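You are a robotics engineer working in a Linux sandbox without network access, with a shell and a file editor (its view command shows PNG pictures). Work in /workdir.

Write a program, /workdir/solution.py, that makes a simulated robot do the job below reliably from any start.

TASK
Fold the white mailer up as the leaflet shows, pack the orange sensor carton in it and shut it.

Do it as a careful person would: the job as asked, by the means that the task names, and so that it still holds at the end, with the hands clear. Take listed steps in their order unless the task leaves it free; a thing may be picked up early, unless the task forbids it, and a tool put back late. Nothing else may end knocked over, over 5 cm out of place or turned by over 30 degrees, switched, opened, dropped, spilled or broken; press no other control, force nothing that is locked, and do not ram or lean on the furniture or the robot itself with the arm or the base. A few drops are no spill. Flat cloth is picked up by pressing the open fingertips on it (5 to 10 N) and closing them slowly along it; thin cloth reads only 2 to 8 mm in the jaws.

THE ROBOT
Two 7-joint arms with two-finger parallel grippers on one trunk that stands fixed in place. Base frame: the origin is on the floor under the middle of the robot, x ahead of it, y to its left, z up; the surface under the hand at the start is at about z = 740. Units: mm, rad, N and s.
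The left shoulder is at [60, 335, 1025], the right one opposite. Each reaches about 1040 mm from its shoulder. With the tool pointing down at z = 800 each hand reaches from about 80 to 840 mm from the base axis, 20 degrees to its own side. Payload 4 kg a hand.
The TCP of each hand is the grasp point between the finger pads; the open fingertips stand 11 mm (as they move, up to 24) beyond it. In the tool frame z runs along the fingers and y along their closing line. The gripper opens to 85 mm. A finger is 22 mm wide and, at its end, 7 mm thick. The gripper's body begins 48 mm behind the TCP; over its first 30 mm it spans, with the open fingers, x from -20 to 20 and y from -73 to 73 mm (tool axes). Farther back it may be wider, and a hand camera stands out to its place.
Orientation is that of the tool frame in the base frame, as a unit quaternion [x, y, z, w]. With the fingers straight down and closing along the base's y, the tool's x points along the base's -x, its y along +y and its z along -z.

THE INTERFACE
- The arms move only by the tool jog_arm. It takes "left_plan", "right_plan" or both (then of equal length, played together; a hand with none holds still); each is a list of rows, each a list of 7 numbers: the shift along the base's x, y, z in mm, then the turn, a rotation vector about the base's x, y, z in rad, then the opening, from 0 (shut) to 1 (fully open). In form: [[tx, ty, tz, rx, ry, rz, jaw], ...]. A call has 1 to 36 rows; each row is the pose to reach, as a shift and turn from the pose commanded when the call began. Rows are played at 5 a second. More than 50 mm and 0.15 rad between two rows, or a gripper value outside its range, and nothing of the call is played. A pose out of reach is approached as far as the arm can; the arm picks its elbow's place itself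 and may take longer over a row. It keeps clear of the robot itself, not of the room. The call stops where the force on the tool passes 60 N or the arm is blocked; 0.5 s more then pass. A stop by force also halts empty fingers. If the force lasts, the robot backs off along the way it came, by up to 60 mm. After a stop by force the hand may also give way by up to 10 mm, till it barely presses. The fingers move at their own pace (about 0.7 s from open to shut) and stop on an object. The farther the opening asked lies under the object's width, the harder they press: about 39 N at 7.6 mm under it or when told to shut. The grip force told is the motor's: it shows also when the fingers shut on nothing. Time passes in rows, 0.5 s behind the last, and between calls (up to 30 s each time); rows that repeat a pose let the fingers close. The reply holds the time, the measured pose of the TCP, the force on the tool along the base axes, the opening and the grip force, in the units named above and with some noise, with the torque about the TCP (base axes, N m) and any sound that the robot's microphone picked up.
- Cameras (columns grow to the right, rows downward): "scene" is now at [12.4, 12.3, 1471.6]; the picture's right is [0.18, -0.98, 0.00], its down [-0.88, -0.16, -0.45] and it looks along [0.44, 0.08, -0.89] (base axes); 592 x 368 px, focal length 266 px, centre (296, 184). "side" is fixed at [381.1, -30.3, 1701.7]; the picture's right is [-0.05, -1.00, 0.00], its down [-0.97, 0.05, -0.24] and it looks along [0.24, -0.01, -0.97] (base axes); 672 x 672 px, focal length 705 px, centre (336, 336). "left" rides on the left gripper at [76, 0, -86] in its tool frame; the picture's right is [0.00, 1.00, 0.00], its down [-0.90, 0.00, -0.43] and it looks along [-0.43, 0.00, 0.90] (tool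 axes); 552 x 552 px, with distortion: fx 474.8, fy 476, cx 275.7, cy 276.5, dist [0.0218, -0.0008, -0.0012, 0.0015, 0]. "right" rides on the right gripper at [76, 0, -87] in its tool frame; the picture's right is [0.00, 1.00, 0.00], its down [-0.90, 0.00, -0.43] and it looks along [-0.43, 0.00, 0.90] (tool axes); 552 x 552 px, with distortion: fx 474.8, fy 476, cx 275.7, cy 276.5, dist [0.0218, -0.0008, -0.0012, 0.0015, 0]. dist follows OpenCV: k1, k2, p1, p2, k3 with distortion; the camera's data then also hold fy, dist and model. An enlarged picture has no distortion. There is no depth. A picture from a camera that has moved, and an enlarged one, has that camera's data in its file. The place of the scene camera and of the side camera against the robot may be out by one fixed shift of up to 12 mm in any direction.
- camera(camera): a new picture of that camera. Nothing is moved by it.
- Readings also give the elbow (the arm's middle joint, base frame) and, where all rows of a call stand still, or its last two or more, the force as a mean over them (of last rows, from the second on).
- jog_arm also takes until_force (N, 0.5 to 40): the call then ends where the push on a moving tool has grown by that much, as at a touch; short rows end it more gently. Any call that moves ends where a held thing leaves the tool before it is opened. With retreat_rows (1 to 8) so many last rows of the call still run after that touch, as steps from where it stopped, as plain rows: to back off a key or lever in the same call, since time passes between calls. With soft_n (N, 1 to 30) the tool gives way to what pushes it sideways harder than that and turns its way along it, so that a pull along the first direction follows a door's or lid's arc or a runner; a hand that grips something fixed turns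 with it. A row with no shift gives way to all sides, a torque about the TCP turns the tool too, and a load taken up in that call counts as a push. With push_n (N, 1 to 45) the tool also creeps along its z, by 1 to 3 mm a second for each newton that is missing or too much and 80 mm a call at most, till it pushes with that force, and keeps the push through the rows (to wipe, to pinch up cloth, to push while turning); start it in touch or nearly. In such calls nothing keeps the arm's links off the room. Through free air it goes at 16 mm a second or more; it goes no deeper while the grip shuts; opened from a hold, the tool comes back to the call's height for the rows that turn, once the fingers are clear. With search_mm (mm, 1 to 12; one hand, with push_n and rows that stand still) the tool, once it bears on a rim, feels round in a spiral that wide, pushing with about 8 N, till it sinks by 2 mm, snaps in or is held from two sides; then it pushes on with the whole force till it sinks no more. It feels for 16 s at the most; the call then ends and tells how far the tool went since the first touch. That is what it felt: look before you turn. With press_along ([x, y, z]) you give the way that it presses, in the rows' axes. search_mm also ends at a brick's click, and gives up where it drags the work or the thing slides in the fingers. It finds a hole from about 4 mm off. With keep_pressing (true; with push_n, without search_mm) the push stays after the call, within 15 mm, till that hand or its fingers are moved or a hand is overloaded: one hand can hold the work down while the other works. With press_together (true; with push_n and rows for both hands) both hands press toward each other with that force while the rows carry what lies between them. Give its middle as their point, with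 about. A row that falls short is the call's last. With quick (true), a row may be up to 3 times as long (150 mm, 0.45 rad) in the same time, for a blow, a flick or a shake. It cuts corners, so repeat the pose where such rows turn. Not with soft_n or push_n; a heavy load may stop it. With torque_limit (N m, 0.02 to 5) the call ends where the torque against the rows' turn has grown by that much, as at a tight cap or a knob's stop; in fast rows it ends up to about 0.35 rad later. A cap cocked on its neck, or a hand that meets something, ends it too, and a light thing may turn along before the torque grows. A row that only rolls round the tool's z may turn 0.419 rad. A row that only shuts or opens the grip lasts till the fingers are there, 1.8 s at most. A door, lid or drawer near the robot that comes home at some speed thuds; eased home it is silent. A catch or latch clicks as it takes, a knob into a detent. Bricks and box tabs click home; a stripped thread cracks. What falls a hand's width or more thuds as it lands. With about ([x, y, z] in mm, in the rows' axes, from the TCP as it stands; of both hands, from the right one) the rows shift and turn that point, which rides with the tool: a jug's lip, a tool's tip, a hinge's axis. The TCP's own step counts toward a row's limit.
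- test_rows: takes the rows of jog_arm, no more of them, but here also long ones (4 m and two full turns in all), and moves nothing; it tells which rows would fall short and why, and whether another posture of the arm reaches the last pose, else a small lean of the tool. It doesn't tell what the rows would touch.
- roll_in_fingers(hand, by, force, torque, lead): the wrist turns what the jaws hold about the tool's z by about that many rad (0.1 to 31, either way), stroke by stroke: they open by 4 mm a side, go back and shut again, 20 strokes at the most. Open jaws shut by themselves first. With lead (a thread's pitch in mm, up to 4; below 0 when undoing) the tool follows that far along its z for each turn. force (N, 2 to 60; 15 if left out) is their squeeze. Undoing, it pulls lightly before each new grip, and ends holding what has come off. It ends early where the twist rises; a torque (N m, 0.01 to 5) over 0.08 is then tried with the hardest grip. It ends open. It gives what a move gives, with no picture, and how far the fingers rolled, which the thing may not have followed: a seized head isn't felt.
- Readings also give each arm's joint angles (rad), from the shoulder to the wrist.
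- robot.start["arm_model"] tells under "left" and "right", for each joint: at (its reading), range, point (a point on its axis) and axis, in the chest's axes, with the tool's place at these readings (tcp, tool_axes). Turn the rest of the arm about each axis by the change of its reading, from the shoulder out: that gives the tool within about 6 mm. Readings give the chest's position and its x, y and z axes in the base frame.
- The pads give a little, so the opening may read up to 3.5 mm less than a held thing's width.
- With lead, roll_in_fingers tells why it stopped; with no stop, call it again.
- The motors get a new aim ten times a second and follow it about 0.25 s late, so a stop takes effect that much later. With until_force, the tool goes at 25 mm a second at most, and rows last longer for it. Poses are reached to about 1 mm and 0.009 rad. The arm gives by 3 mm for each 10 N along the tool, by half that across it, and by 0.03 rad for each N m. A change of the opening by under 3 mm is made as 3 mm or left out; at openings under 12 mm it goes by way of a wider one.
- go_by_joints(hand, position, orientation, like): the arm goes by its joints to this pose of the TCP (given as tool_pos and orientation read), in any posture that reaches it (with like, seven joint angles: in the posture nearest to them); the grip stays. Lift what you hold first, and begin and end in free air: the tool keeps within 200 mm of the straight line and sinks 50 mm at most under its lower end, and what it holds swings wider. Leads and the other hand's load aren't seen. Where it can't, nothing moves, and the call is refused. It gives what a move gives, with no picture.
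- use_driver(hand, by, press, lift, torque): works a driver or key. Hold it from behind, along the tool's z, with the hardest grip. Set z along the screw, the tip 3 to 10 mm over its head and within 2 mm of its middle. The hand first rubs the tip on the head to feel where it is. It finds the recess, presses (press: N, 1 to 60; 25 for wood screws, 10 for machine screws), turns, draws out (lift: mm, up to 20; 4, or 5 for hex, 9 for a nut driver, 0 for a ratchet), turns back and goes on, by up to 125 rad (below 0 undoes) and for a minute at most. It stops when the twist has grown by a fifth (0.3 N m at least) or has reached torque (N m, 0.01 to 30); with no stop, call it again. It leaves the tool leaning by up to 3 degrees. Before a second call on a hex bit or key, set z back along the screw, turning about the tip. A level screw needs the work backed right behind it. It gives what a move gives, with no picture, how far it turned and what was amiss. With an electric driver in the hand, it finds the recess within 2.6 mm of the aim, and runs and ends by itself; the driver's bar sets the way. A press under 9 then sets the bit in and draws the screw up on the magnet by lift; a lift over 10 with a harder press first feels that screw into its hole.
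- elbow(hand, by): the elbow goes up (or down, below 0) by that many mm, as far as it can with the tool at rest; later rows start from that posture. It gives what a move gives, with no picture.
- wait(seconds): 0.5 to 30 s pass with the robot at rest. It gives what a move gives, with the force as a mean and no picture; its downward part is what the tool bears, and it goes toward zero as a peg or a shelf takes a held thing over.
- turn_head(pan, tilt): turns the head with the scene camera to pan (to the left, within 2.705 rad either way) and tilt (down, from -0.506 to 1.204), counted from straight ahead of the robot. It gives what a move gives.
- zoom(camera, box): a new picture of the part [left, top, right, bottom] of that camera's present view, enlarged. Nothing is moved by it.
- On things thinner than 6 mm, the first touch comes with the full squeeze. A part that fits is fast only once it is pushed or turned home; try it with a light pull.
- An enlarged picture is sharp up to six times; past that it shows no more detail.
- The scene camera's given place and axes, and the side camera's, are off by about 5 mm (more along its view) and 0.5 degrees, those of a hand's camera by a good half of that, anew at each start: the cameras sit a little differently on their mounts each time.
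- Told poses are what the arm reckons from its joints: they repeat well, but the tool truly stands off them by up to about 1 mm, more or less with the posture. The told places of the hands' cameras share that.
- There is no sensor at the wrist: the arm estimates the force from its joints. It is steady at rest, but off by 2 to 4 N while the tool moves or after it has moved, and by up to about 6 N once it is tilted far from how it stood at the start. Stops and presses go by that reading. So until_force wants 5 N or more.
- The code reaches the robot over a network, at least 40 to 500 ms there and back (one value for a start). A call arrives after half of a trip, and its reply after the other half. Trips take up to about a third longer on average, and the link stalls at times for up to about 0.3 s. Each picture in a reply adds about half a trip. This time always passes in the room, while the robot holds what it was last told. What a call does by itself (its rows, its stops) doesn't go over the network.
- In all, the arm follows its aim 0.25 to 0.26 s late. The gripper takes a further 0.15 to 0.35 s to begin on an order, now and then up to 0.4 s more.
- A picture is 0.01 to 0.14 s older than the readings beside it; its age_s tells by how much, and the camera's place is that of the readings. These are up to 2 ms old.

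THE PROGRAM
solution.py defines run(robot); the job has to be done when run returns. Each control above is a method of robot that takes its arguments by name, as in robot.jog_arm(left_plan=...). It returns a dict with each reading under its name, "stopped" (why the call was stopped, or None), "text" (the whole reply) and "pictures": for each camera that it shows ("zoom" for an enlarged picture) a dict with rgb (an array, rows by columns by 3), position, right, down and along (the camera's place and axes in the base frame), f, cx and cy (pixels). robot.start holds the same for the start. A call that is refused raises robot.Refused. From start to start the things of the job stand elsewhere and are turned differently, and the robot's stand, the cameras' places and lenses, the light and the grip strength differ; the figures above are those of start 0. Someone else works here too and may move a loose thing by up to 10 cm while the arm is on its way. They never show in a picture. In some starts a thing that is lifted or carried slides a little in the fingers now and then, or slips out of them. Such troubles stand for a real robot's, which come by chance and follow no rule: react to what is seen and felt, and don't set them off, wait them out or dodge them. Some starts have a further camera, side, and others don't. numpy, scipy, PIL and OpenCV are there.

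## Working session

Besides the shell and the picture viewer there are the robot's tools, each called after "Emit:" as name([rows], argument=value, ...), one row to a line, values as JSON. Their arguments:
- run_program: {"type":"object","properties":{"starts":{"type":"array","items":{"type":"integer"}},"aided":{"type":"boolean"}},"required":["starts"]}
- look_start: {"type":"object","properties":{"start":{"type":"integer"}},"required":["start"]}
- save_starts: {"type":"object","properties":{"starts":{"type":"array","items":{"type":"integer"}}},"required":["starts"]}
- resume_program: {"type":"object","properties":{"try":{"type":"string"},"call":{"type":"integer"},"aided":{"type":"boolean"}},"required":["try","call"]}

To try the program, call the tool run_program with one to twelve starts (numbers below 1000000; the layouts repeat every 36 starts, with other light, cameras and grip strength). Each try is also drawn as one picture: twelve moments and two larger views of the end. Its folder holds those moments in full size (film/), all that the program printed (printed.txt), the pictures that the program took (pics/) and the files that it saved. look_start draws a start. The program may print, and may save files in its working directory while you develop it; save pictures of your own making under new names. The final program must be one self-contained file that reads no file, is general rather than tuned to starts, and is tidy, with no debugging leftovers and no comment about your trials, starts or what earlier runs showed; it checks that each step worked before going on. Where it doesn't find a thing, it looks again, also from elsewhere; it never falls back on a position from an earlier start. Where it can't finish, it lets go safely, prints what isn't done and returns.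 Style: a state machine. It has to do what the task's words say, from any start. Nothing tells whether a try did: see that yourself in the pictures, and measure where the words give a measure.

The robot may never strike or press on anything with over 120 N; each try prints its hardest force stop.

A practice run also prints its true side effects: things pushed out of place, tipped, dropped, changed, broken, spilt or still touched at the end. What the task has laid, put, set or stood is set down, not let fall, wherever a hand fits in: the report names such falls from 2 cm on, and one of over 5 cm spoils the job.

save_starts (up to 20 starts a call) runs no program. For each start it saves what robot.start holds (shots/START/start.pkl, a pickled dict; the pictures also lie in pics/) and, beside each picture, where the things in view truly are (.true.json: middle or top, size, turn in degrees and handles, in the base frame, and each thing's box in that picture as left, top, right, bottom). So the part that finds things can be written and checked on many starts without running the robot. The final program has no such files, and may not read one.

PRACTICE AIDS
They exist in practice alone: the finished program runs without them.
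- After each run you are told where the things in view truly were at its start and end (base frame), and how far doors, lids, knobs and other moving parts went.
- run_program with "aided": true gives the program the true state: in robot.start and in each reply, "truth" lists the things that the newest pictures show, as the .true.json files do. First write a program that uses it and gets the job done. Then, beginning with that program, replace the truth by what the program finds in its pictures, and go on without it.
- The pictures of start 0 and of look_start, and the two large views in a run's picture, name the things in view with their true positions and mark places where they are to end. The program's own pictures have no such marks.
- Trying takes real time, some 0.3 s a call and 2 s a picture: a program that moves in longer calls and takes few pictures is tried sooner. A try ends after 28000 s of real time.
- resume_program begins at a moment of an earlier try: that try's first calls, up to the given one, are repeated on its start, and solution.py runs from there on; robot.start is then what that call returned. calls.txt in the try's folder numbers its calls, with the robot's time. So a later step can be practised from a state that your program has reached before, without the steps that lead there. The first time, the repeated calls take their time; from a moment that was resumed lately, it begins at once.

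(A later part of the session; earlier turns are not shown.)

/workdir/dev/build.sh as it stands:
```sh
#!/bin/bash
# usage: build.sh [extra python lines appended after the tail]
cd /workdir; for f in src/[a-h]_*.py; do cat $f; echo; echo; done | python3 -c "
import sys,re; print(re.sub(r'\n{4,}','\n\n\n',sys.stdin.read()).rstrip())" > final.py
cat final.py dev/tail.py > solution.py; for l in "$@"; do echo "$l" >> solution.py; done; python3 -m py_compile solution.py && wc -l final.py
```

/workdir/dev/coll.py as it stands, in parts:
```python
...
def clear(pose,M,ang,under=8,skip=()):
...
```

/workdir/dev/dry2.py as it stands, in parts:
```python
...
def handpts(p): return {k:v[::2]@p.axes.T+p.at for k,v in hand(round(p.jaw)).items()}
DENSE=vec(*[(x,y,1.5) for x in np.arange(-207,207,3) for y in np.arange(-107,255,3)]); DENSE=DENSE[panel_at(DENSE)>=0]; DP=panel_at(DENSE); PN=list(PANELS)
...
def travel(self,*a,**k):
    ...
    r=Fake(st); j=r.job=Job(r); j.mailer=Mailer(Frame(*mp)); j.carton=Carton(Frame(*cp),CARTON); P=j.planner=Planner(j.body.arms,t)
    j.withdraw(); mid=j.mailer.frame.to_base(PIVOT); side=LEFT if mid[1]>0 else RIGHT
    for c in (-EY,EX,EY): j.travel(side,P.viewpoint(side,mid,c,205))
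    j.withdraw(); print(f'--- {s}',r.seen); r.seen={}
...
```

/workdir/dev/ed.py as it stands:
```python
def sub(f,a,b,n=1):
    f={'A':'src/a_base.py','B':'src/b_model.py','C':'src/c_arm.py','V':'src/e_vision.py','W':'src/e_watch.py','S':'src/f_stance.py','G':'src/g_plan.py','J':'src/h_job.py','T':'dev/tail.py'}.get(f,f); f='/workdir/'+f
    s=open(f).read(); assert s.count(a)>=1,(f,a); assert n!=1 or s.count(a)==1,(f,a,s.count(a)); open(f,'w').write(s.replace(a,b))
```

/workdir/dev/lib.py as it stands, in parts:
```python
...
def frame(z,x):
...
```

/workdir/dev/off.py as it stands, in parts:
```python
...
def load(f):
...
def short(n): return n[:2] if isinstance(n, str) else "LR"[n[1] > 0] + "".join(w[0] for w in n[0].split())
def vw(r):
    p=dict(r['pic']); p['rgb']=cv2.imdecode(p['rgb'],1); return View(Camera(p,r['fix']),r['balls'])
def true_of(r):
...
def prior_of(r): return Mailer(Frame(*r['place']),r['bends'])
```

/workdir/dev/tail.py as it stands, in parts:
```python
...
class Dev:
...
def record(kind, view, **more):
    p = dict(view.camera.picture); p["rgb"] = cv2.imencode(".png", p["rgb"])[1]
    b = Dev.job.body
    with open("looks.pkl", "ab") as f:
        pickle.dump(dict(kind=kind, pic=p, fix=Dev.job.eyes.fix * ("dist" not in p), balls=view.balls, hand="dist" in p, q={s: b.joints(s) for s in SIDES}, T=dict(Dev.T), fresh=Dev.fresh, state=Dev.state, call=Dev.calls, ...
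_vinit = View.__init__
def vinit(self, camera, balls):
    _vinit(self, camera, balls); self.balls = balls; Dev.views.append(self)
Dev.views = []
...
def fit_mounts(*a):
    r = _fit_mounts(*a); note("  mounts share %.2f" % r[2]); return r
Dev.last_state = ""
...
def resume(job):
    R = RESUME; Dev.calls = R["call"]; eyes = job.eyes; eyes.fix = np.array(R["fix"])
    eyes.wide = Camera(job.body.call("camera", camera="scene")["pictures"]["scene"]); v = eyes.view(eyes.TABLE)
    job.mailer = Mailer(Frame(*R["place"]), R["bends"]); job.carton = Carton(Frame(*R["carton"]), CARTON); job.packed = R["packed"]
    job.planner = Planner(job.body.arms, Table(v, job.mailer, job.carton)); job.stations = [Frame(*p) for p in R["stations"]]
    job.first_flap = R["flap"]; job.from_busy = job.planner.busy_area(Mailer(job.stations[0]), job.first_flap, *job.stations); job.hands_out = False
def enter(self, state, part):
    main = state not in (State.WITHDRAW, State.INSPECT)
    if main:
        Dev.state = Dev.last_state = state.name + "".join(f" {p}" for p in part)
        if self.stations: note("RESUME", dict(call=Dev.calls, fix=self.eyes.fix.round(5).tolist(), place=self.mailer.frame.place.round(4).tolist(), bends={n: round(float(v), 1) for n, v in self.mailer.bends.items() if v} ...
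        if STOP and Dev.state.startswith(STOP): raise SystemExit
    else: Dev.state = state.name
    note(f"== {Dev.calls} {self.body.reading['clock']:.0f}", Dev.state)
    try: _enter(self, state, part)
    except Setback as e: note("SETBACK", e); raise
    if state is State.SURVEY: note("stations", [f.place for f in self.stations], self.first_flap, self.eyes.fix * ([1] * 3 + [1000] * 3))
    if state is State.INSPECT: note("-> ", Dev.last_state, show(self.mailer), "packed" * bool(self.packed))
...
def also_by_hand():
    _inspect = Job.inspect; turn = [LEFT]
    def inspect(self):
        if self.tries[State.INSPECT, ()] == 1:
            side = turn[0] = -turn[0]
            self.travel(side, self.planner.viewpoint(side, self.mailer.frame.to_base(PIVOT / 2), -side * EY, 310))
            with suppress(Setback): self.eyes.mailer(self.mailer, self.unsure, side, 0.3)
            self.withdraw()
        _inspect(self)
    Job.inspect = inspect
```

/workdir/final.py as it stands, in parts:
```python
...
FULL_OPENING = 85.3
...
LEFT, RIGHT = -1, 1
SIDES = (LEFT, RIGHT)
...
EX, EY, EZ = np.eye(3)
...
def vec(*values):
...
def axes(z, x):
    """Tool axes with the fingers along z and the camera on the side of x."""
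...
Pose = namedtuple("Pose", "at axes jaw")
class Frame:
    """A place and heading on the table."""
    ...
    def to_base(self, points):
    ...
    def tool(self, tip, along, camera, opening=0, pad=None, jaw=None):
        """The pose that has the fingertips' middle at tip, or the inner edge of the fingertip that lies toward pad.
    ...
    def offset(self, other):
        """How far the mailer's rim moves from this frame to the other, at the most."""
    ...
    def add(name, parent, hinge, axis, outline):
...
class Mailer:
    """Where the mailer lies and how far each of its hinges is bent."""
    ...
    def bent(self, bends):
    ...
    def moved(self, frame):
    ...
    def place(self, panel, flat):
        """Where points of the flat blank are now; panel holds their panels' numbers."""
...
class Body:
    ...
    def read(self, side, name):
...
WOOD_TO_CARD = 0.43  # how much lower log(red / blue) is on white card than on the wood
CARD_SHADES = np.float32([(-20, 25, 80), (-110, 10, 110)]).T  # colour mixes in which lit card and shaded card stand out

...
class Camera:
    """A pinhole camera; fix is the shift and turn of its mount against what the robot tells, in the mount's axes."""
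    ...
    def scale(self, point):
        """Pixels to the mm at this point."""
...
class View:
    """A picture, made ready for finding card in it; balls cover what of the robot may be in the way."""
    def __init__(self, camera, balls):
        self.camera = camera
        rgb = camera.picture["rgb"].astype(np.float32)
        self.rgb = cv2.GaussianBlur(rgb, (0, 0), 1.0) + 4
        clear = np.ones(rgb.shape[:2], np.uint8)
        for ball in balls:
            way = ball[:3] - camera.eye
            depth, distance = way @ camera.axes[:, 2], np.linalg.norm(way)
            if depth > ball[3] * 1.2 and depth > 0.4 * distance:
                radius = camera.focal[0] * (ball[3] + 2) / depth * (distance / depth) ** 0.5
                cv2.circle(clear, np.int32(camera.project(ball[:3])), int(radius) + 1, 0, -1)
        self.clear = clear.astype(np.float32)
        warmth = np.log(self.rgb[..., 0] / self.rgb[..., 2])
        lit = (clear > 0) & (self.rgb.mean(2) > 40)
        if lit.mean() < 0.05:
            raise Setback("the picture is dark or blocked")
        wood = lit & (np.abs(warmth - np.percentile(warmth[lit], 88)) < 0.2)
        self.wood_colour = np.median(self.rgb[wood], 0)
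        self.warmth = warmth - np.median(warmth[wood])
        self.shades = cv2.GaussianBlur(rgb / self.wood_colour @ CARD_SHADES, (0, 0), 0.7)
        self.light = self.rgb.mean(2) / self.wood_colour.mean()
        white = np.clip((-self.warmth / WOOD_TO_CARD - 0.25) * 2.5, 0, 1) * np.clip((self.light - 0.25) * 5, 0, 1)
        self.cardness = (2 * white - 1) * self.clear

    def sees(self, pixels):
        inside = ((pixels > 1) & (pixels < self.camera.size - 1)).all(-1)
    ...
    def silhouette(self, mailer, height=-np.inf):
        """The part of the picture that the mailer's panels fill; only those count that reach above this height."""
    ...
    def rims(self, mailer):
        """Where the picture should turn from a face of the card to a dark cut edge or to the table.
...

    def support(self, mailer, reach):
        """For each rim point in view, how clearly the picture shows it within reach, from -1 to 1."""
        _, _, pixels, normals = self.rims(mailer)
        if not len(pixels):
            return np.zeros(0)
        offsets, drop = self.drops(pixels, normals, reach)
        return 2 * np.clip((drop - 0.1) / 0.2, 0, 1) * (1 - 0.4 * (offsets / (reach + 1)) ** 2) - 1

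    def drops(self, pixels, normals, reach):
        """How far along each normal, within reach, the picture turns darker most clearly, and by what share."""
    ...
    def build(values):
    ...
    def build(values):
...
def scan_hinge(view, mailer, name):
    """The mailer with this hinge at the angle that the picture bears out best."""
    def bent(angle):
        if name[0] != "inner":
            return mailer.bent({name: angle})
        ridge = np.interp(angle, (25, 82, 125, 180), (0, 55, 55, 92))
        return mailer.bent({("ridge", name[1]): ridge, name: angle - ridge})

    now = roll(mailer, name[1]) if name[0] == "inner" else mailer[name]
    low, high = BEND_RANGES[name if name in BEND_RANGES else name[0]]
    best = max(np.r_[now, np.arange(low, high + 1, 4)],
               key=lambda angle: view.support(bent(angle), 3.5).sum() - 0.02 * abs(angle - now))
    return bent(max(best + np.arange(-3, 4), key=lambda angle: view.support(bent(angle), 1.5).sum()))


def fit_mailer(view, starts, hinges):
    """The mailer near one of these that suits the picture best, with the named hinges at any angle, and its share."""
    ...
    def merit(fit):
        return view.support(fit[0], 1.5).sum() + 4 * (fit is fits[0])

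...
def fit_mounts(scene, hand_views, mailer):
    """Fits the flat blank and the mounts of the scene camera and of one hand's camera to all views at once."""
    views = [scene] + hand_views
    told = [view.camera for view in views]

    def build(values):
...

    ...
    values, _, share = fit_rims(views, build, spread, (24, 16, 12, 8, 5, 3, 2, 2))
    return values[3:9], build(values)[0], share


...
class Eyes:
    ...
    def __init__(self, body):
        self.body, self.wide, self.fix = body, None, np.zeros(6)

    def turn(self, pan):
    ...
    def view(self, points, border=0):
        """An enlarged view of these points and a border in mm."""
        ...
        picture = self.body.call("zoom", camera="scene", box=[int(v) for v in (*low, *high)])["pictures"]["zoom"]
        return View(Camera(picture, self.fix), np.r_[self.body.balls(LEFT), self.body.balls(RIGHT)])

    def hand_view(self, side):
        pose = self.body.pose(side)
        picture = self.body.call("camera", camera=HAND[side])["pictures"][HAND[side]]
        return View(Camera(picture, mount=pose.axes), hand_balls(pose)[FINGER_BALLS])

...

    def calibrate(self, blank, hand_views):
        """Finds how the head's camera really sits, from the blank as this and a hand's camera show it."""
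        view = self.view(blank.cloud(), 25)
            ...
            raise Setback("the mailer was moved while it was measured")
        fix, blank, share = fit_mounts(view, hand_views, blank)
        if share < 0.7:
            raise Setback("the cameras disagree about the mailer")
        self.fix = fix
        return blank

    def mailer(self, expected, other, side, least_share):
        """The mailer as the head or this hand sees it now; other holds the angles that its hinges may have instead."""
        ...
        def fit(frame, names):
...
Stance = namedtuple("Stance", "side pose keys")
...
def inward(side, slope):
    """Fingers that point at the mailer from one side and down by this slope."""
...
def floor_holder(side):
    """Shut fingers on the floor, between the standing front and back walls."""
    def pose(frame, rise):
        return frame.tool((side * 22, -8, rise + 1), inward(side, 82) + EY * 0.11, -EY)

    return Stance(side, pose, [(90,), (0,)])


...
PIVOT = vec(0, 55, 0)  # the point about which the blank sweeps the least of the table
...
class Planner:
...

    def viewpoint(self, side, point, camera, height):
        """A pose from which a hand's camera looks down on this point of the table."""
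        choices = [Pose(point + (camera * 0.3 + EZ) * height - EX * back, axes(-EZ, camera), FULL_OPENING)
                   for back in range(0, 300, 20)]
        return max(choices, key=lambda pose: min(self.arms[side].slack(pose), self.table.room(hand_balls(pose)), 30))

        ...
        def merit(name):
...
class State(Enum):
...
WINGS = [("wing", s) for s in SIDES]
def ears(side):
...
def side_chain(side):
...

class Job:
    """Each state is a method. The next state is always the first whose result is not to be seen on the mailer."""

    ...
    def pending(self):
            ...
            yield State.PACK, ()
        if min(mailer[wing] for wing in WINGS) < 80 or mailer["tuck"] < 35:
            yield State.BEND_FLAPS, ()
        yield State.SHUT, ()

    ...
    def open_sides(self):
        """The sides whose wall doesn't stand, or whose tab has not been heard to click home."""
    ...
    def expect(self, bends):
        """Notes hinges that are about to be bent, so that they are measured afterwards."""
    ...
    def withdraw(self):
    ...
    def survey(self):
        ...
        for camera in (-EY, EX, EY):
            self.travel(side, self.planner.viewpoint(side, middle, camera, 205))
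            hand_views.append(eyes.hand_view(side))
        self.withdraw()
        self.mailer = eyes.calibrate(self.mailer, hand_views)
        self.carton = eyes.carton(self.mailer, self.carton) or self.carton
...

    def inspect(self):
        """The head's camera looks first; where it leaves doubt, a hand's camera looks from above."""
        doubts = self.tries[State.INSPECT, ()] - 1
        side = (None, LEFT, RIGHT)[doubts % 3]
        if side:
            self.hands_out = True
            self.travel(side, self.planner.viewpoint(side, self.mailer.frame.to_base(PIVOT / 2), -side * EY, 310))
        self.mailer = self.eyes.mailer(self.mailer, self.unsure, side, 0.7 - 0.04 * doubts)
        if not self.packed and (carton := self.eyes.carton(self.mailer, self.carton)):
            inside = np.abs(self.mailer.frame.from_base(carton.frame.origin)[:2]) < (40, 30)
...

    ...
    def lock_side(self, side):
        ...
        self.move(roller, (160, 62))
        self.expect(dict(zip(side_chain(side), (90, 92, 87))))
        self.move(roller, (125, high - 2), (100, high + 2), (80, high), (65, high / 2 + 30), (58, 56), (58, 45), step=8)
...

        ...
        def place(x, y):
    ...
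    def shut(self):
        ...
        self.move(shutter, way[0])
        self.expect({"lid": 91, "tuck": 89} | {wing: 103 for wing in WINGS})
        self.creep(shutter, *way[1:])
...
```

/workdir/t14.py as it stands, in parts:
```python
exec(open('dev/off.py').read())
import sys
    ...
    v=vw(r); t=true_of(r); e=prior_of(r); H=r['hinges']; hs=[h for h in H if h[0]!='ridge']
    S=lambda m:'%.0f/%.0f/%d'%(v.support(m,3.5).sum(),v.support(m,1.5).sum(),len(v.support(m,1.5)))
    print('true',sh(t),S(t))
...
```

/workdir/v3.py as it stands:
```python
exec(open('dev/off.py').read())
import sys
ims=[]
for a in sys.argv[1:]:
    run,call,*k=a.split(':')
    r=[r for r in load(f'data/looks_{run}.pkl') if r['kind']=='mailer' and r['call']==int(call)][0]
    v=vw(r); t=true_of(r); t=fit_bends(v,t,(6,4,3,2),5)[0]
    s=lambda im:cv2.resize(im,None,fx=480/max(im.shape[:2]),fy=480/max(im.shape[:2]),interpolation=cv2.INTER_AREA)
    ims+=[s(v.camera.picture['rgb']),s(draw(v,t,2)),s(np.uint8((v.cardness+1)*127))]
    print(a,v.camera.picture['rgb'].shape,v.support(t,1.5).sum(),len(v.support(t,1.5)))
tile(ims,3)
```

```bash
cd /workdir && cat > /tmp/e3.py <<'EOF'
exec(open('dev/ed.py').read())
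sub('V','''        self.cardness = (2 * white - 1) * self.clear
''','''        self.cardness = (2 * white - 1) * self.clear
        self.evidence = (white - (1 - white) * np.clip((self.light - 0.55) * 4, 0, 1)) * self.clear
''')
sub('V','''    def support(self, mailer, reach):
        """For each rim point in view, how clearly the picture shows it within reach, from -1 to 1."""
        _, _, pixels, normals = self.rims(mailer)
        if not len(pixels):
            return np.zeros(0)
        offsets, drop = self.drops(pixels, normals, reach)
        return 2 * np.clip((drop - 0.1) / 0.2, 0, 1) * (1 - 0.4 * (offsets / (reach + 1)) ** 2) - 1
''','''    def merit(self, mailer, reach):
        """How well the picture bears the mailer out: by rim points that have an edge within reach, and by its area."""
        area = self.evidence[self.silhouette(mailer) > 0].sum() / self.camera.scale(mailer.frame.origin) ** 2
        _, _, pixels, normals = self.rims(mailer)
        if not len(pixels):
            return -np.inf
        offsets, drop = self.drops(pixels, normals, reach)
        shown = np.clip((drop - 0.1) / 0.2, 0, 1) * (1 - 0.4 * (offsets / (reach + 1)) ** 2)
        return (2 * shown - 1).sum() + area / AREA_PER_RIM_POINT
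''')
sub('V','''CARD_SHADES =''','''AREA_PER_RIM_POINT = 150.0  # mm² of card colour that tell as much as one point of a rim
CARD_SHADES =''')
sub('V','''    best = max(np.r_[now, np.arange(low, high + 1, 4)],
               key=lambda angle: view.support(bent(angle), 3.5).sum() - 0.02 * abs(angle - now))
    return bent(max(best + np.arange(-3, 4), key=lambda angle: view.support(bent(angle), 1.5).sum()))
''','''    rough = max(np.arange(low, high + 1, 4), key=lambda angle: view.merit(bent(angle), 3.5))
    angles = np.r_[now + np.arange(-4, 5), rough + np.arange(-3, 4)]
    return bent(max(angles, key=lambda angle: view.merit(bent(angle), 2) - 0.05 * abs(angle - now)))
''')
sub('V','return view.support(fit[0], 1.5).sum() + 4 * (fit is fits[0])','return view.merit(fit[0], 1.5) + 4 * (fit is fits[0])')
sub('t14.py',"'%.0f/%.0f/%d'%(v.support(m,3.5).sum(),v.support(m,1.5).sum(),len(v.support(m,1.5)))","'%.0f/%.0f'%(v.merit(m,3.5),v.merit(m,1.5))")
sub('v3.py',",v.support(t,1.5).sum(),len(v.support(t,1.5)))",")")
sub('v3.py',"(v.cardness+1)","(v.evidence+1)")
EOF
python3 /tmp/e3.py; python3 t14.py 056_132:147 055_73:452
cat > t13.py <<'EOF'
exec(open('dev/off.py').read())
import sys
rng=np.random.default_rng(1); D=float(sys.argv[2]); HANDV=len(sys.argv)>4
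for f in sorted(glob.glob(f'data/looks_{sys.argv[3]}.pkl'))[int(sys.argv[1])::2]:
    out=[]; seen=set(); n=0; low=[1,1]; R=load(f)
    for r in R:
        if r['kind']!='mailer' or (r['call'] in seen) or r.get('hand',False)!=HANDV: continue
        seen.add(r['call']); v=vw(r)
        if v.camera.focal[0]<600 and not HANDV: continue
        e=prior_of(r); t=true_of(r); H=r['hinges']
        if t.frame.offset(e.frame)>150 or max(abs(e[k]-t[k]) for k in ('back','lid','tuck') if k not in H or k=='floor' ) >25 if any(k not in H for k in ('back','lid','tuck')) else False: continue
        a=rng.uniform(0,7); e=e.moved(Frame(*(e.frame.place+D*vec(np.cos(a),np.sin(a),rng.choice([-1,1])/200))))
        try: m,sh=fit_mailer(v,[e]+[e.bent(H)]*bool(H),[h for h in H if h[0]!='ridge'])
        except Setback: out.append(f"{r['call']}:FAIL"); continue
        s=v.silhouette(m)>0; cov=v.evidence[s].sum()/v.clear[s].sum()
        n+=1; bad={short(k):(round(m[k]),round(t[k])) for k in H if abs(m[k]-t[k])>10}; off=m.frame.offset(t.frame)
        if bad or off>6+4*HANDV: out.append(f"{r['call']}:{off:.0f}mm/{sh:.2f}/{cov:.2f}"+str(bad).replace("'",'').replace(' ',''))
        else: low=np.minimum(low,(sh,cov))
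    print(f[11:-4],n,np.round(low,2),' '.join(out),flush=True)
EOF
(OMP_NUM_THREADS=1 timeout 570 python3 t13.py 0 0 '05[56]*' > o1.txt 2>&1 &  OMP_NUM_THREADS=1 timeout 570 python3 t13.py 1 0 '05[56]*' > o2.txt 2>&1; wait); cat o1.txt o2.txt
```

```text
true @410,19,-90.0 fr=51 ba=90 li=8 Lbe=-14 Rbe=-14 574/500
start @410,19,-89.3 fr=51 ba=91 li=8 Lbe=-20 Rbe=-20 524/472
 frame @410,19,-89.4 fr=51 ba=91 li=8 Lbe=-20 Rbe=-20 518/484
   fr 51 518/484
   ba 90 576/532
   li 7 580/542
   tu 0 582/552
   Lbe -15 587/565
   Rbe -15 591/583
  @410,19,-89.4 fr=51 ba=90 li=8 Lbe=-15 Rbe=-15 590/583 0.9016393442622951
start @410,19,-89.3 fr=51 ba=79 li=8 403/386
 frame @410,19,-89.4 fr=51 ba=79 li=8 405/390
   fr 51 405/390
   ba 90 548/520
   li 7 550/528
   tu 0 554/539
   Lbe -16 569/557
   Rbe -15 591/583
  @410,19,-89.4 fr=51 ba=90 li=8 Lbe=-15 Rbe=-15 592/585 0.9016393442622951
true @417,21,-90.0 fr=89 ba=91 li=91 tu=89 Lfe=89 Lbe=89 Lo=90 Lr=94 Li=86 Lw=103 Rfe=89 Rbe=89 Ro=90 Rr=91 Ri=89 Rw=103 243/188
start @416,21,-90.2 fr=88 ba=87 li=91 tu=89 Lfe=62 Lbe=89 Lo=88 Lr=92 Li=90 Lw=103 Rfe=72 Rbe=78 Ro=88 Ri=8 Rw=103 183/53
 frame @418,21,-90.1 fr=88 ba=87 li=91 tu=89 Lfe=62 Lbe=89 Lo=88 Lr=92 Li=90 Lw=103 Rfe=72 Rbe=78 Ro=88 Ri=8 Rw=103 176/141
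   li 45 201/166
   tu 89 201/166
   Lw 103 201/166
   Rw 91 213/168
  @418,21,-90.1 fr=88 ba=86 li=40 tu=89 Lfe=62 Lbe=89 Lo=88 Lr=92 Li=90 Lw=103 Rfe=71 Rbe=78 Ro=88 Ri=8 Rw=91 204/160 0.6747572815533981
start @416,21,-90.2 fr=88 ba=87 li=2 tu=39 Lfe=62 Lbe=89 Lo=88 Lr=92 Li=90 Lw=101 Rfe=72 Rbe=78 Ro=88 Ri=8 Rw=102 14/-74
 frame @418,21,-90.1 fr=88 ba=87 li=2 tu=39 Lfe=62 Lbe=89 Lo=88 Lr=92 Li=90 Lw=101 Rfe=72 Rbe=78 Ro=88 Ri=8 Rw=102 48/12
   li 60 164/133
   tu 92 176/139
   Lw 101 176/139
   Rw 88 190/151
  @418,21,-90.1 fr=88 ba=92 li=57 tu=92 Lfe=62 Lbe=89 Lo=88 Lr=92 Li=90 Lw=101 Rfe=71 Rbe=77 Ro=88 Ri=8 Rw=87 203/182 0.7405405405405405
055_101 19 [0.84 0.8 ] 
055_73 20 [0.62 0.46] 452:1mm/0.74/0.74{li:(49,91),Rw:(89,103)}
055_79 20 [0.83 0.89] 
055_81 18 [0.78 0.8 ] 410:1mm/0.85/0.90{li:(50,91),tu:(56,88),Lw:(88,103)}
055_87 17 [0.83 0.73] 
055_91 18 [0.64 0.52] 
056_115 18 [0.82 0.83] 
056_118 9 [0.91 0.92] 
056_125 18 [0.84 0.83] 304:1mm/0.92/0.90{Lo:(47,89)}
056_128 18 [0.83 0.85] 306:2mm/0.94/0.91{Lo:(46,88)}
056_132 7 [0.9  0.94] 
056_135 18 [0.81 0.84] 303:1mm/0.93/0.90{Lo:(46,88)}
055_107 19 [0.8  0.85] 269:1mm/0.96/0.93{Lo:(47,89)}
055_76 16 [0.78 0.84] 240:1mm/0.95/0.92{Lo:(47,90)}
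055_80 6 [0.99 0.99] 
055_84 18 [0.82 0.79] 
055_88 18 [0.8  0.84] 260:2mm/0.96/0.91{Lo:(47,89)}
055_93 19 [0.8  0.81] 
056_116 18 [0.83 0.81] 
056_119 8 [0.98 0.93] 
056_126 9 [0.9  0.93] 
056_131 11 [0.88 0.89] 493:3mm/0.88/0.88{Ri:(92,-7)}
056_134 8 [0.97 0.93] 
056_136 19 [0.83 0.6 ] 
```

```bash
cd /workdir && cat > /tmp/e4.py <<'EOF'
exec(open('dev/ed.py').read())
sub('S','''    """Shut fingers on the floor, between the standing front and back walls."""
    def pose(frame, rise):
        return frame.tool((side * 22, -8, rise + 1), inward(side, 82) + EY * 0.11, -EY)

    return Stance(side, pose, [(90,), (0,)])''','''    """Shut fingers on the floor between the standing walls, leaning and coming in well clear of the lid."""
    def pose(frame, rise):
        return frame.tool((side * 22, -9 - 0.3 * rise, rise + 2), inward(side, 82) + EY * 0.21, -EY)

    return Stance(side, pose, [(90,), (0,)])''')
# viewpoint
sub('G','''    def viewpoint(self, side, point, camera, height):
        """A pose from which a hand's camera looks down on this point of the table."""
        choices = [Pose(point + (camera * 0.3 + EZ) * height - EX * back, axes(-EZ, camera), FULL_OPENING)
                   for back in range(0, 300, 20)]''','''    def viewpoint(self, side, point, camera, aside, height):
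        """A pose from which a hand's camera looks down on this point of the table."""
        choices = [Pose(point + camera * aside + EZ * height - EX * back, axes(-EZ, camera), FULL_OPENING)
                   for back in range(0, 300, 20)]''')
sub('J','viewpoint(side, middle, camera, 205)','viewpoint(side, middle, camera, 60, 205)')
sub('dev/dry2.py','P.viewpoint(side,mid,c,205)','P.viewpoint(side,mid,c,60,205)')
sub('J','eyes.calibrate(self.mailer, hand_views)','eyes.calibrate(self.mailer, side, hand_views)')
sub('J','''        """The head's camera looks first; where it leaves doubt, a hand's camera looks from above."""
        doubts = self.tries[State.INSPECT, ()] - 1
        side = (None, LEFT, RIGHT)[doubts % 3]
        if side:
            self.hands_out = True
            self.travel(side, self.planner.viewpoint(side, self.mailer.frame.to_base(PIVOT / 2), -side * EY, 310))
        self.mailer = self.eyes.mailer(self.mailer, self.unsure, side, 0.7 - 0.04 * doubts)
''','''        """The head and a hand look in turn until one is sure. Only from the side does a lid show that it is ajar."""
        doubts = self.tries[State.INSPECT, ()] - 1
        side = self.eyes.hand if self.lid_home or doubts % 2 else None
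        if side:
            self.hands_out = True
            self.travel(side, self.planner.viewpoint(side, self.mailer.frame.origin, -side * EY, 170, 250 + 15 * doubts))
        self.mailer = self.eyes.mailer(self.mailer, self.unsure, side, 0.7 - 0.03 * doubts - 0.1 * self.lid_home)
        for locked in set(SIDES) - set(self.open_sides()):
            self.mailer = self.mailer.bent(locked_side(locked))
''')
sub('J','''class Job:
''','''def locked_side(side):
    return dict(zip(ears(side) + side_chain(side), (89.5, 89.5, 89.5, 92, 87)))


class Job:
''')
sub('J','self.expect(dict(zip(side_chain(side), (90, 92, 87))))','self.expect({name: locked_side(side)[name] for name in unlocked})')
sub('J','''        if min(mailer[wing] for wing in WINGS) < 80 or mailer["tuck"] < 35:
''','''        if not self.tries[State.SHUT, ()] and (min(mailer[wing] for wing in WINGS) < 80 or mailer["tuck"] < 35):
''')
sub('J','self.expect({"lid": 91, "tuck": 89} | {wing: 103 for wing in WINGS})','self.expect({"back": 91, "lid": 91, "tuck": 89})')
sub('W','''        self.body, self.wide, self.fix = body, None, np.zeros(6)
''','''        self.body, self.wide, self.hand = body, None, None
        self.fixes = {camera: np.zeros(6) for camera in ("scene", *SIDES)}
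''')
sub('W','Camera(picture, self.fix)','Camera(picture, self.fixes["scene"])')
sub('W','Camera(picture, mount=pose.axes)','Camera(picture, self.fixes[side], pose.axes)')
sub('W','''    def calibrate(self, blank, hand_views):
        """Finds how the head's camera really sits, from the blank as this and a hand's camera show it."""''','''    def calibrate(self, blank, side, hand_views):
        """Finds how the head's camera and this hand's really sit, from the blank as both show it."""''')
sub('W','fix, blank, share = fit_mounts','scene_fix, hand_fix, blank, share = fit_mounts')
sub('W','        self.fix = fix\n','        self.hand, self.fixes["scene"], self.fixes[side] = side, scene_fix, hand_fix\n')
sub('V','return values[3:9], build(values)[0], share','return values[3:9], values[9:], build(values)[0], share')
sub('T','fix=Dev.job.eyes.fix * ("dist" not in p),','fix=view.fix, mount=view.camera.mount,')
sub('T','self.balls = balls;','self.balls = balls; self.fix = camera.fix;')
sub('T','_vinit = View.__init__','''_cinit = Camera.__init__
def cinit(self, picture, fix=np.zeros(6), mount=np.eye(3)): _cinit(self, picture, fix, mount); self.fix = fix
Camera.__init__ = cinit
_vinit = View.__init__''')
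sub('T','% r[2]); return r','% r[3]); return r')
sub('T','eyes.fix = np.array(R["fix"])','eyes.fixes["scene"] = np.array(R["fix"]); eyes.hand = R.get("hand", LEFT); eyes.fixes[eyes.hand] = np.array(R.get("hand_fix", np.zeros(6))); job.body.clicks = R.get("clicks", 0)')
sub('T','fix=self.eyes.fix.round(5).tolist(),','fix=self.eyes.fixes["scene"].round(5).tolist(), hand=self.eyes.hand, hand_fix=self.eyes.fixes[self.eyes.hand].round(5).tolist(), clicks=self.body.clicks,')
sub('T','self.eyes.fix * ([1] * 3 + [1000] * 3))','*[self.eyes.fixes[k] * ([1] * 3 + [1000] * 3) for k in ("scene", self.eyes.hand)])')
sub('T','''    _inspect = Job.inspect; turn = [LEFT]''','''    _inspect = Job.inspect''')
sub('T','''        if self.tries[State.INSPECT, ()] == 1:
            side = turn[0] = -turn[0]
            self.travel(side, self.planner.viewpoint(side, self.mailer.frame.to_base(PIVOT / 2), -side * EY, 310))''','''        if self.tries[State.INSPECT, ()] == 1 and Dev.last_state in ("CREASE -1", "RAISE_SIDE -1", "BEND_FLAPS"):
            side = self.eyes.hand
            self.travel(side, self.planner.viewpoint(side, self.mailer.frame.origin, -side * EY, 170, 250))''')
sub('dev/off.py',"View(Camera(p,r['fix']),r['balls'])","View(Camera(p,r['fix'],r.get('mount',np.eye(3))),r['balls'])")
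sub('dev/dry2.py','j.withdraw(); mid=','j.eyes.hand=LEFT; j.withdraw(); mid=')
EOF
python3 /tmp/e4.py; dev/build.sh; (OMP_NUM_THREADS=1 timeout 550 python3 dev/dry2.py fine 0 > o1.txt 2>&1 &  OMP_NUM_THREADS=1 timeout 550 python3 dev/dry2.py fine 4 > o2.txt 2>&1; wait); cat o1.txt o2.txt | cut -c1-420
```

```text
1905 final.py
--- 0 {}
41 PARK() 
82 LIFT('front',) l-link/front:-0.9
112 STEER(0,) l-link/front:1.9 l-link/(front ear1):4.0
150 LIFT('tuck',) r-link/tuck:-0.9
190 SWING() l-link/tuck:1.5
229 CREASE(1,) r-black/tuck:-1.2 r-link/lid:-1.4 r-palm/lid:-1.5 r-cyl/tuck:-1.0 r-black/lid:-1.1 r-link/(wing1):-1.0
272 CREASE(-1,) l-link/front:-0.4
323 FOLD_EARS(1,) r-link/(front ear1):-1.0 r-link/(back ear1):-0.9
390 FOLD_EARS(-1,) l-link/(front ear-1):-1.0 l-black/(inner-1):5.4 l-J7:0.0 l-link/(back ear-1):-0.9
451 RAISE_SIDE(1,) r-link/(inner1):-1.3 r-black/(wing1):-0.5 r-black/tuck:0.4
512 RAISE_SIDE(-1,) l-link/(inner-1):-1.3 l-black/(wing-1):-0.5 l-black/tuck:0.3
582 LOCK_SIDE(1,) r-link/tuck:-1.4 r-link/(inner1):-0.6 r-link/(wing1):-1.4 r-black/tuck:-0.8 r-black/lid:-0.9 r-cyl/tuck:1.9 r-black/(wing1):-0.6 rT-black/tuck:-1.4 rT-link/tuck:-1.0 r-link/lid:-1.4
651 LOCK_SIDE(-1,) l-link/tuck:-1.4 l-link/(inner-1):-1.2 l-link/(wing-1):-1.4 l-black/tuck:-0.8 l-black/lid:-0.9 l-cyl/tuck:1.9 l-black/(wing-1):-0.6 l-link/(ridge-1):-0.2 lT-black/tuck:-1.3 lT-link/tuck:-1.0 l-link/lid:-1.4
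691 PACK() l-link/tuck:-1.4 l-link/lid:-1.4
744 BEND_FLAPS() l-link/(wing-1):0.1 r-link/(wing1):0.1 r-link/tuck:2.6
807 SHUT() 
stations [array([430.  , -40.  ,  -1.57]), array([430.  , -40.  ,  -1.57])]
end 811 cpu 14
--- 4 {}
63 LIFT('front',) l-link/front:-0.9
94 STEER(0,) l-link/front:1.7 l-link/(front ear1):4.1
133 LIFT('tuck',) l-link/tuck:-0.9
172 SWING() l-link/tuck:1.5
213 CREASE(1,) l-black/tuck:-1.2 l-link/lid:-1.4 l-palm/lid:-1.5 l-cyl/tuck:-1.1 l-black/lid:-1.1 l-link/(wing-1):-1.0
256 CREASE(-1,) l-link/front:-0.4
309 FOLD_EARS(1,) r-link/(front ear1):-1.0 r-link/(back ear1):-0.9
378 FOLD_EARS(-1,) l-link/(front ear-1):-1.0 l-black/(inner-1):5.4 l-link/(back ear-1):-0.9
441 RAISE_SIDE(1,) r-link/(inner1):-1.3 r-black/(wing1):-0.5 r-black/tuck:0.4
504 RAISE_SIDE(-1,) l-link/(inner-1):-1.3 l-black/(wing-1):-0.5 l-black/tuck:0.3
574 LOCK_SIDE(1,) r-link/tuck:-1.4 r-link/(inner1):-0.6 r-link/(wing1):-1.4 r-black/tuck:-0.8 r-black/lid:-0.9 r-cyl/tuck:1.9 r-black/(wing1):-0.6 rT-black/tuck:-1.3 rT-link/tuck:-1.0 r-link/lid:-1.4
643 LOCK_SIDE(-1,) l-link/tuck:-1.4 l-link/(inner-1):-1.2 l-link/(wing-1):-1.4 l-black/tuck:-0.8 l-black/lid:-0.9 l-cyl/tuck:1.9 l-black/(wing-1):-0.6 l-link/(ridge-1):-0.2 lT-black/tuck:-1.3 lT-link/tuck:-1.0 l-link/lid:-1.4
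681 PACK() l-link/tuck:-1.4 l-link/lid:-1.4
735 BEND_FLAPS() l-link/(wing-1):0.1 r-link/(wing1):0.1 r-link/tuck:2.6
798 SHUT() 
stations [array([400.  , -20.  ,  -1.57]), array([415.  , -20.  ,  -1.57])]
end 802 cpu 13
```

```bash
cd /workdir && cat > t15.py <<'EOF'
import re,glob,sys,collections
R=collections.defaultdict(lambda:collections.defaultdict(list))
for f in [g for p in sys.argv[1:] for g in glob.glob(f'data/log_{p}.txt')]:
    st=None; cur={}
    def flush():
        for k,v in cur.items(): R[st][k].append((min(v),max(v),f[9:-4]))
    for l in open(f):
        if l.startswith('=='):
            n=l.split(' ',3)[3].strip()
            if n not in('WITHDRAW','INSPECT'): flush(); cur={}; st=n
        elif l.startswith('  ') and '@' in l and ' L(' in l:
            d=dict(re.findall(r'(\w+)=(-?\d+)',l)); t=re.search(r' t(\d+)',l.split('@')[1])
            for k in('fr','ba','li','tu'): cur.setdefault(k,[]).append(int(d.get(k,0)))
            cur.setdefault('tilt',[]).append(int(t.group(1)))
    flush()
for st,d in R.items():
    print(f'{st:14}',len(d['ba']),' | '.join('%s %d(%s)..%d(%s)'%(k,min(v)[0],min(v)[2][4:],max(v,key=lambda e:e[1])[1],max(v,key=lambda e:e[1])[2][4:]) for k,v in d.items()))
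EOF
python3 t15.py '055_*' '056_11[56]' '056_12[58]' '056_13[56]'
cat > t16.py <<'EOF'
exec(open('dev/dry2.py').read().split('class Fake')[0])
def clear(st,keys,bends):
    m=Mailer(Frame(430,0,rad(-90)),bends); tr=cKDTree(m.place(DP,DENSE)); out={}
    for k in keys:
        for n,P in handpts(st.pose(m.frame,*k)).items():
            d,j=tr.query(P); a=d.argmin(); key=f'{n}/{PN[DP[j[a]]]}'
            if d[a]<25: out[key]=min(out.get(key,99),round(d[a]-1.5))
    return out
if __name__=='__main__':
  for ba,li in((90,9),(93,12)):
    print(ba,li,clear(floor_holder(LEFT),[(r,) for r in range(0,91,10)],{'front':92,'back':ba,'lid':li,'tuck':-2}))
EOF
python3 t16.py
```

```text
90 9 {'pad/floor': -1, 'backing/floor': 3, 'link/front': 5, 'palm/front': 21, 'black/lid': 17, 'pad/front': 10, 'backing/front': 15, 'black/tuck': 23}
93 12 {'pad/floor': -1, 'backing/floor': 3, 'link/front': 5, 'palm/front': 21, 'cyl/tuck': 22, 'black/tuck': 5, 'pad/front': 10, 'backing/front': 15}Traceback (most recent call last):
  File "/workdir/t15.py", line 17, in <module>
    print(f'{st:14}',len(d['ba']),' | '.join('%s %d(%s)..%d(%s)'%(k,min(v)[0],min(v)[2][4:],max(v,key=lambda e:e[1])[1],max(v,key=lambda e:e[1])[2][4:]) for k,v in d.items()))
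            ^^^^^^^
TypeError: unsupported format string passed to NoneType.__format__
```

```bash
cd /workdir && sed -i "s/st=None; cur={}/st='-'; cur={}/" t15.py && python3 t15.py '055_*' '056_11[56]' '056_12[58]' '056_13[56]'
```

```text
-              18 fr 0(101)..0(87) | ba 0(101)..0(87) | li 0(101)..0(87) | tu 0(101)..0(87) | tilt 0(101)..0(87)
SURVEY         18 fr 0(101)..0(87) | ba 0(101)..0(87) | li 0(101)..0(87) | tu 0(101)..0(87) | tilt 0(101)..0(87)
PARK           25 fr 0(101)..0(87) | ba 0(101)..0(87) | li 0(101)..0(87) | tu 0(101)..0(87) | tilt 0(101)..0(87)
LIFT front     17 fr 0(91)..92(76) | ba 0(101)..0(87) | li 0(101)..0(87) | tu 0(101)..0(87) | tilt 0(101)..0(87)
STEER 0        18 fr 35(91)..90(76) | ba 0(101)..2(107) | li 0(101)..0(87) | tu 0(101)..0(87) | tilt 0(101)..3(107)
LIFT tuck      17 fr 42(88)..51(116) | ba 0(101)..0(87) | li 0(101)..0(87) | tu 0(107)..88(87) | tilt 0(101)..0(87)
SWING          17 fr 42(88)..51(128) | ba 0(73)..142(87) | li 0(87)..25(84) | tu -52(101)..90(81) | tilt 0(101)..1(91)
CREASE 1       17 fr 42(88)..51(128) | ba 77(76)..153(107) | li 8(87)..10(73) | tu -3(107)..0(87) | tilt 0(101)..0(87)
CREASE -1      17 fr 42(88)..154(84) | ba 89(91)..92(107) | li 8(79)..10(73) | tu -3(107)..0(87) | tilt 0(101)..0(87)
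FOLD_EARS 1    19 fr 82(101)..93(107) | ba 79(135)..94(116) | li 6(79)..10(76) | tu -4(93)..6(135) | tilt 0(101)..2(87)
FOLD_EARS -1   17 fr 83(79)..90(73) | ba 80(135)..93(81) | li 6(87)..10(135) | tu -4(76)..6(135) | tilt 0(101)..1(88)
RAISE_SIDE 1   17 fr 83(79)..90(73) | ba 82(73)..89(81) | li 6(87)..8(81) | tu -4(107)..6(135) | tilt 0(101)..3(81)
RAISE_SIDE -1  17 fr 83(79)..90(73) | ba 82(73)..88(87) | li 6(73)..8(81) | tu -4(107)..6(135) | tilt 0(107)..3(101)
LOCK_SIDE 1    17 fr 83(79)..91(84) | ba 82(73)..89(87) | li 5(135)..8(81) | tu -5(81)..6(135) | tilt 0(107)..1(84)
LOCK_SIDE -1   17 fr 89(107)..91(88) | ba 88(87)..90(107) | li 6(87)..11(135) | tu -6(84)..5(135) | tilt 0(73)..2(107)
PACK           21 fr 89(107)..91(81) | ba 87(73)..90(87) | li -12(135)..9(107) | tu -14(136)..5(135) | tilt 0(101)..2(115)
BEND_FLAPS     16 fr 90(101)..90(87) | ba 89(101)..90(87) | li -2(107)..5(101) | tu -13(136)..104(93) | tilt 0(101)..0(87)
SHUT           17 fr 89(73)..90(87) | ba 86(107)..91(87) | li 0(101)..92(88) | tu 48(101)..116(87) | tilt 0(101)..0(87)
STEER 1        14 fr 86(73)..92(84) | ba 85(93)..92(107) | li 0(73)..9(84) | tu -4(93)..49(73) | tilt 0(73)..1(84)
```

```bash
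cd /workdir && dev/build.sh "also_by_hand()"
```

```text
1905 final.py
```

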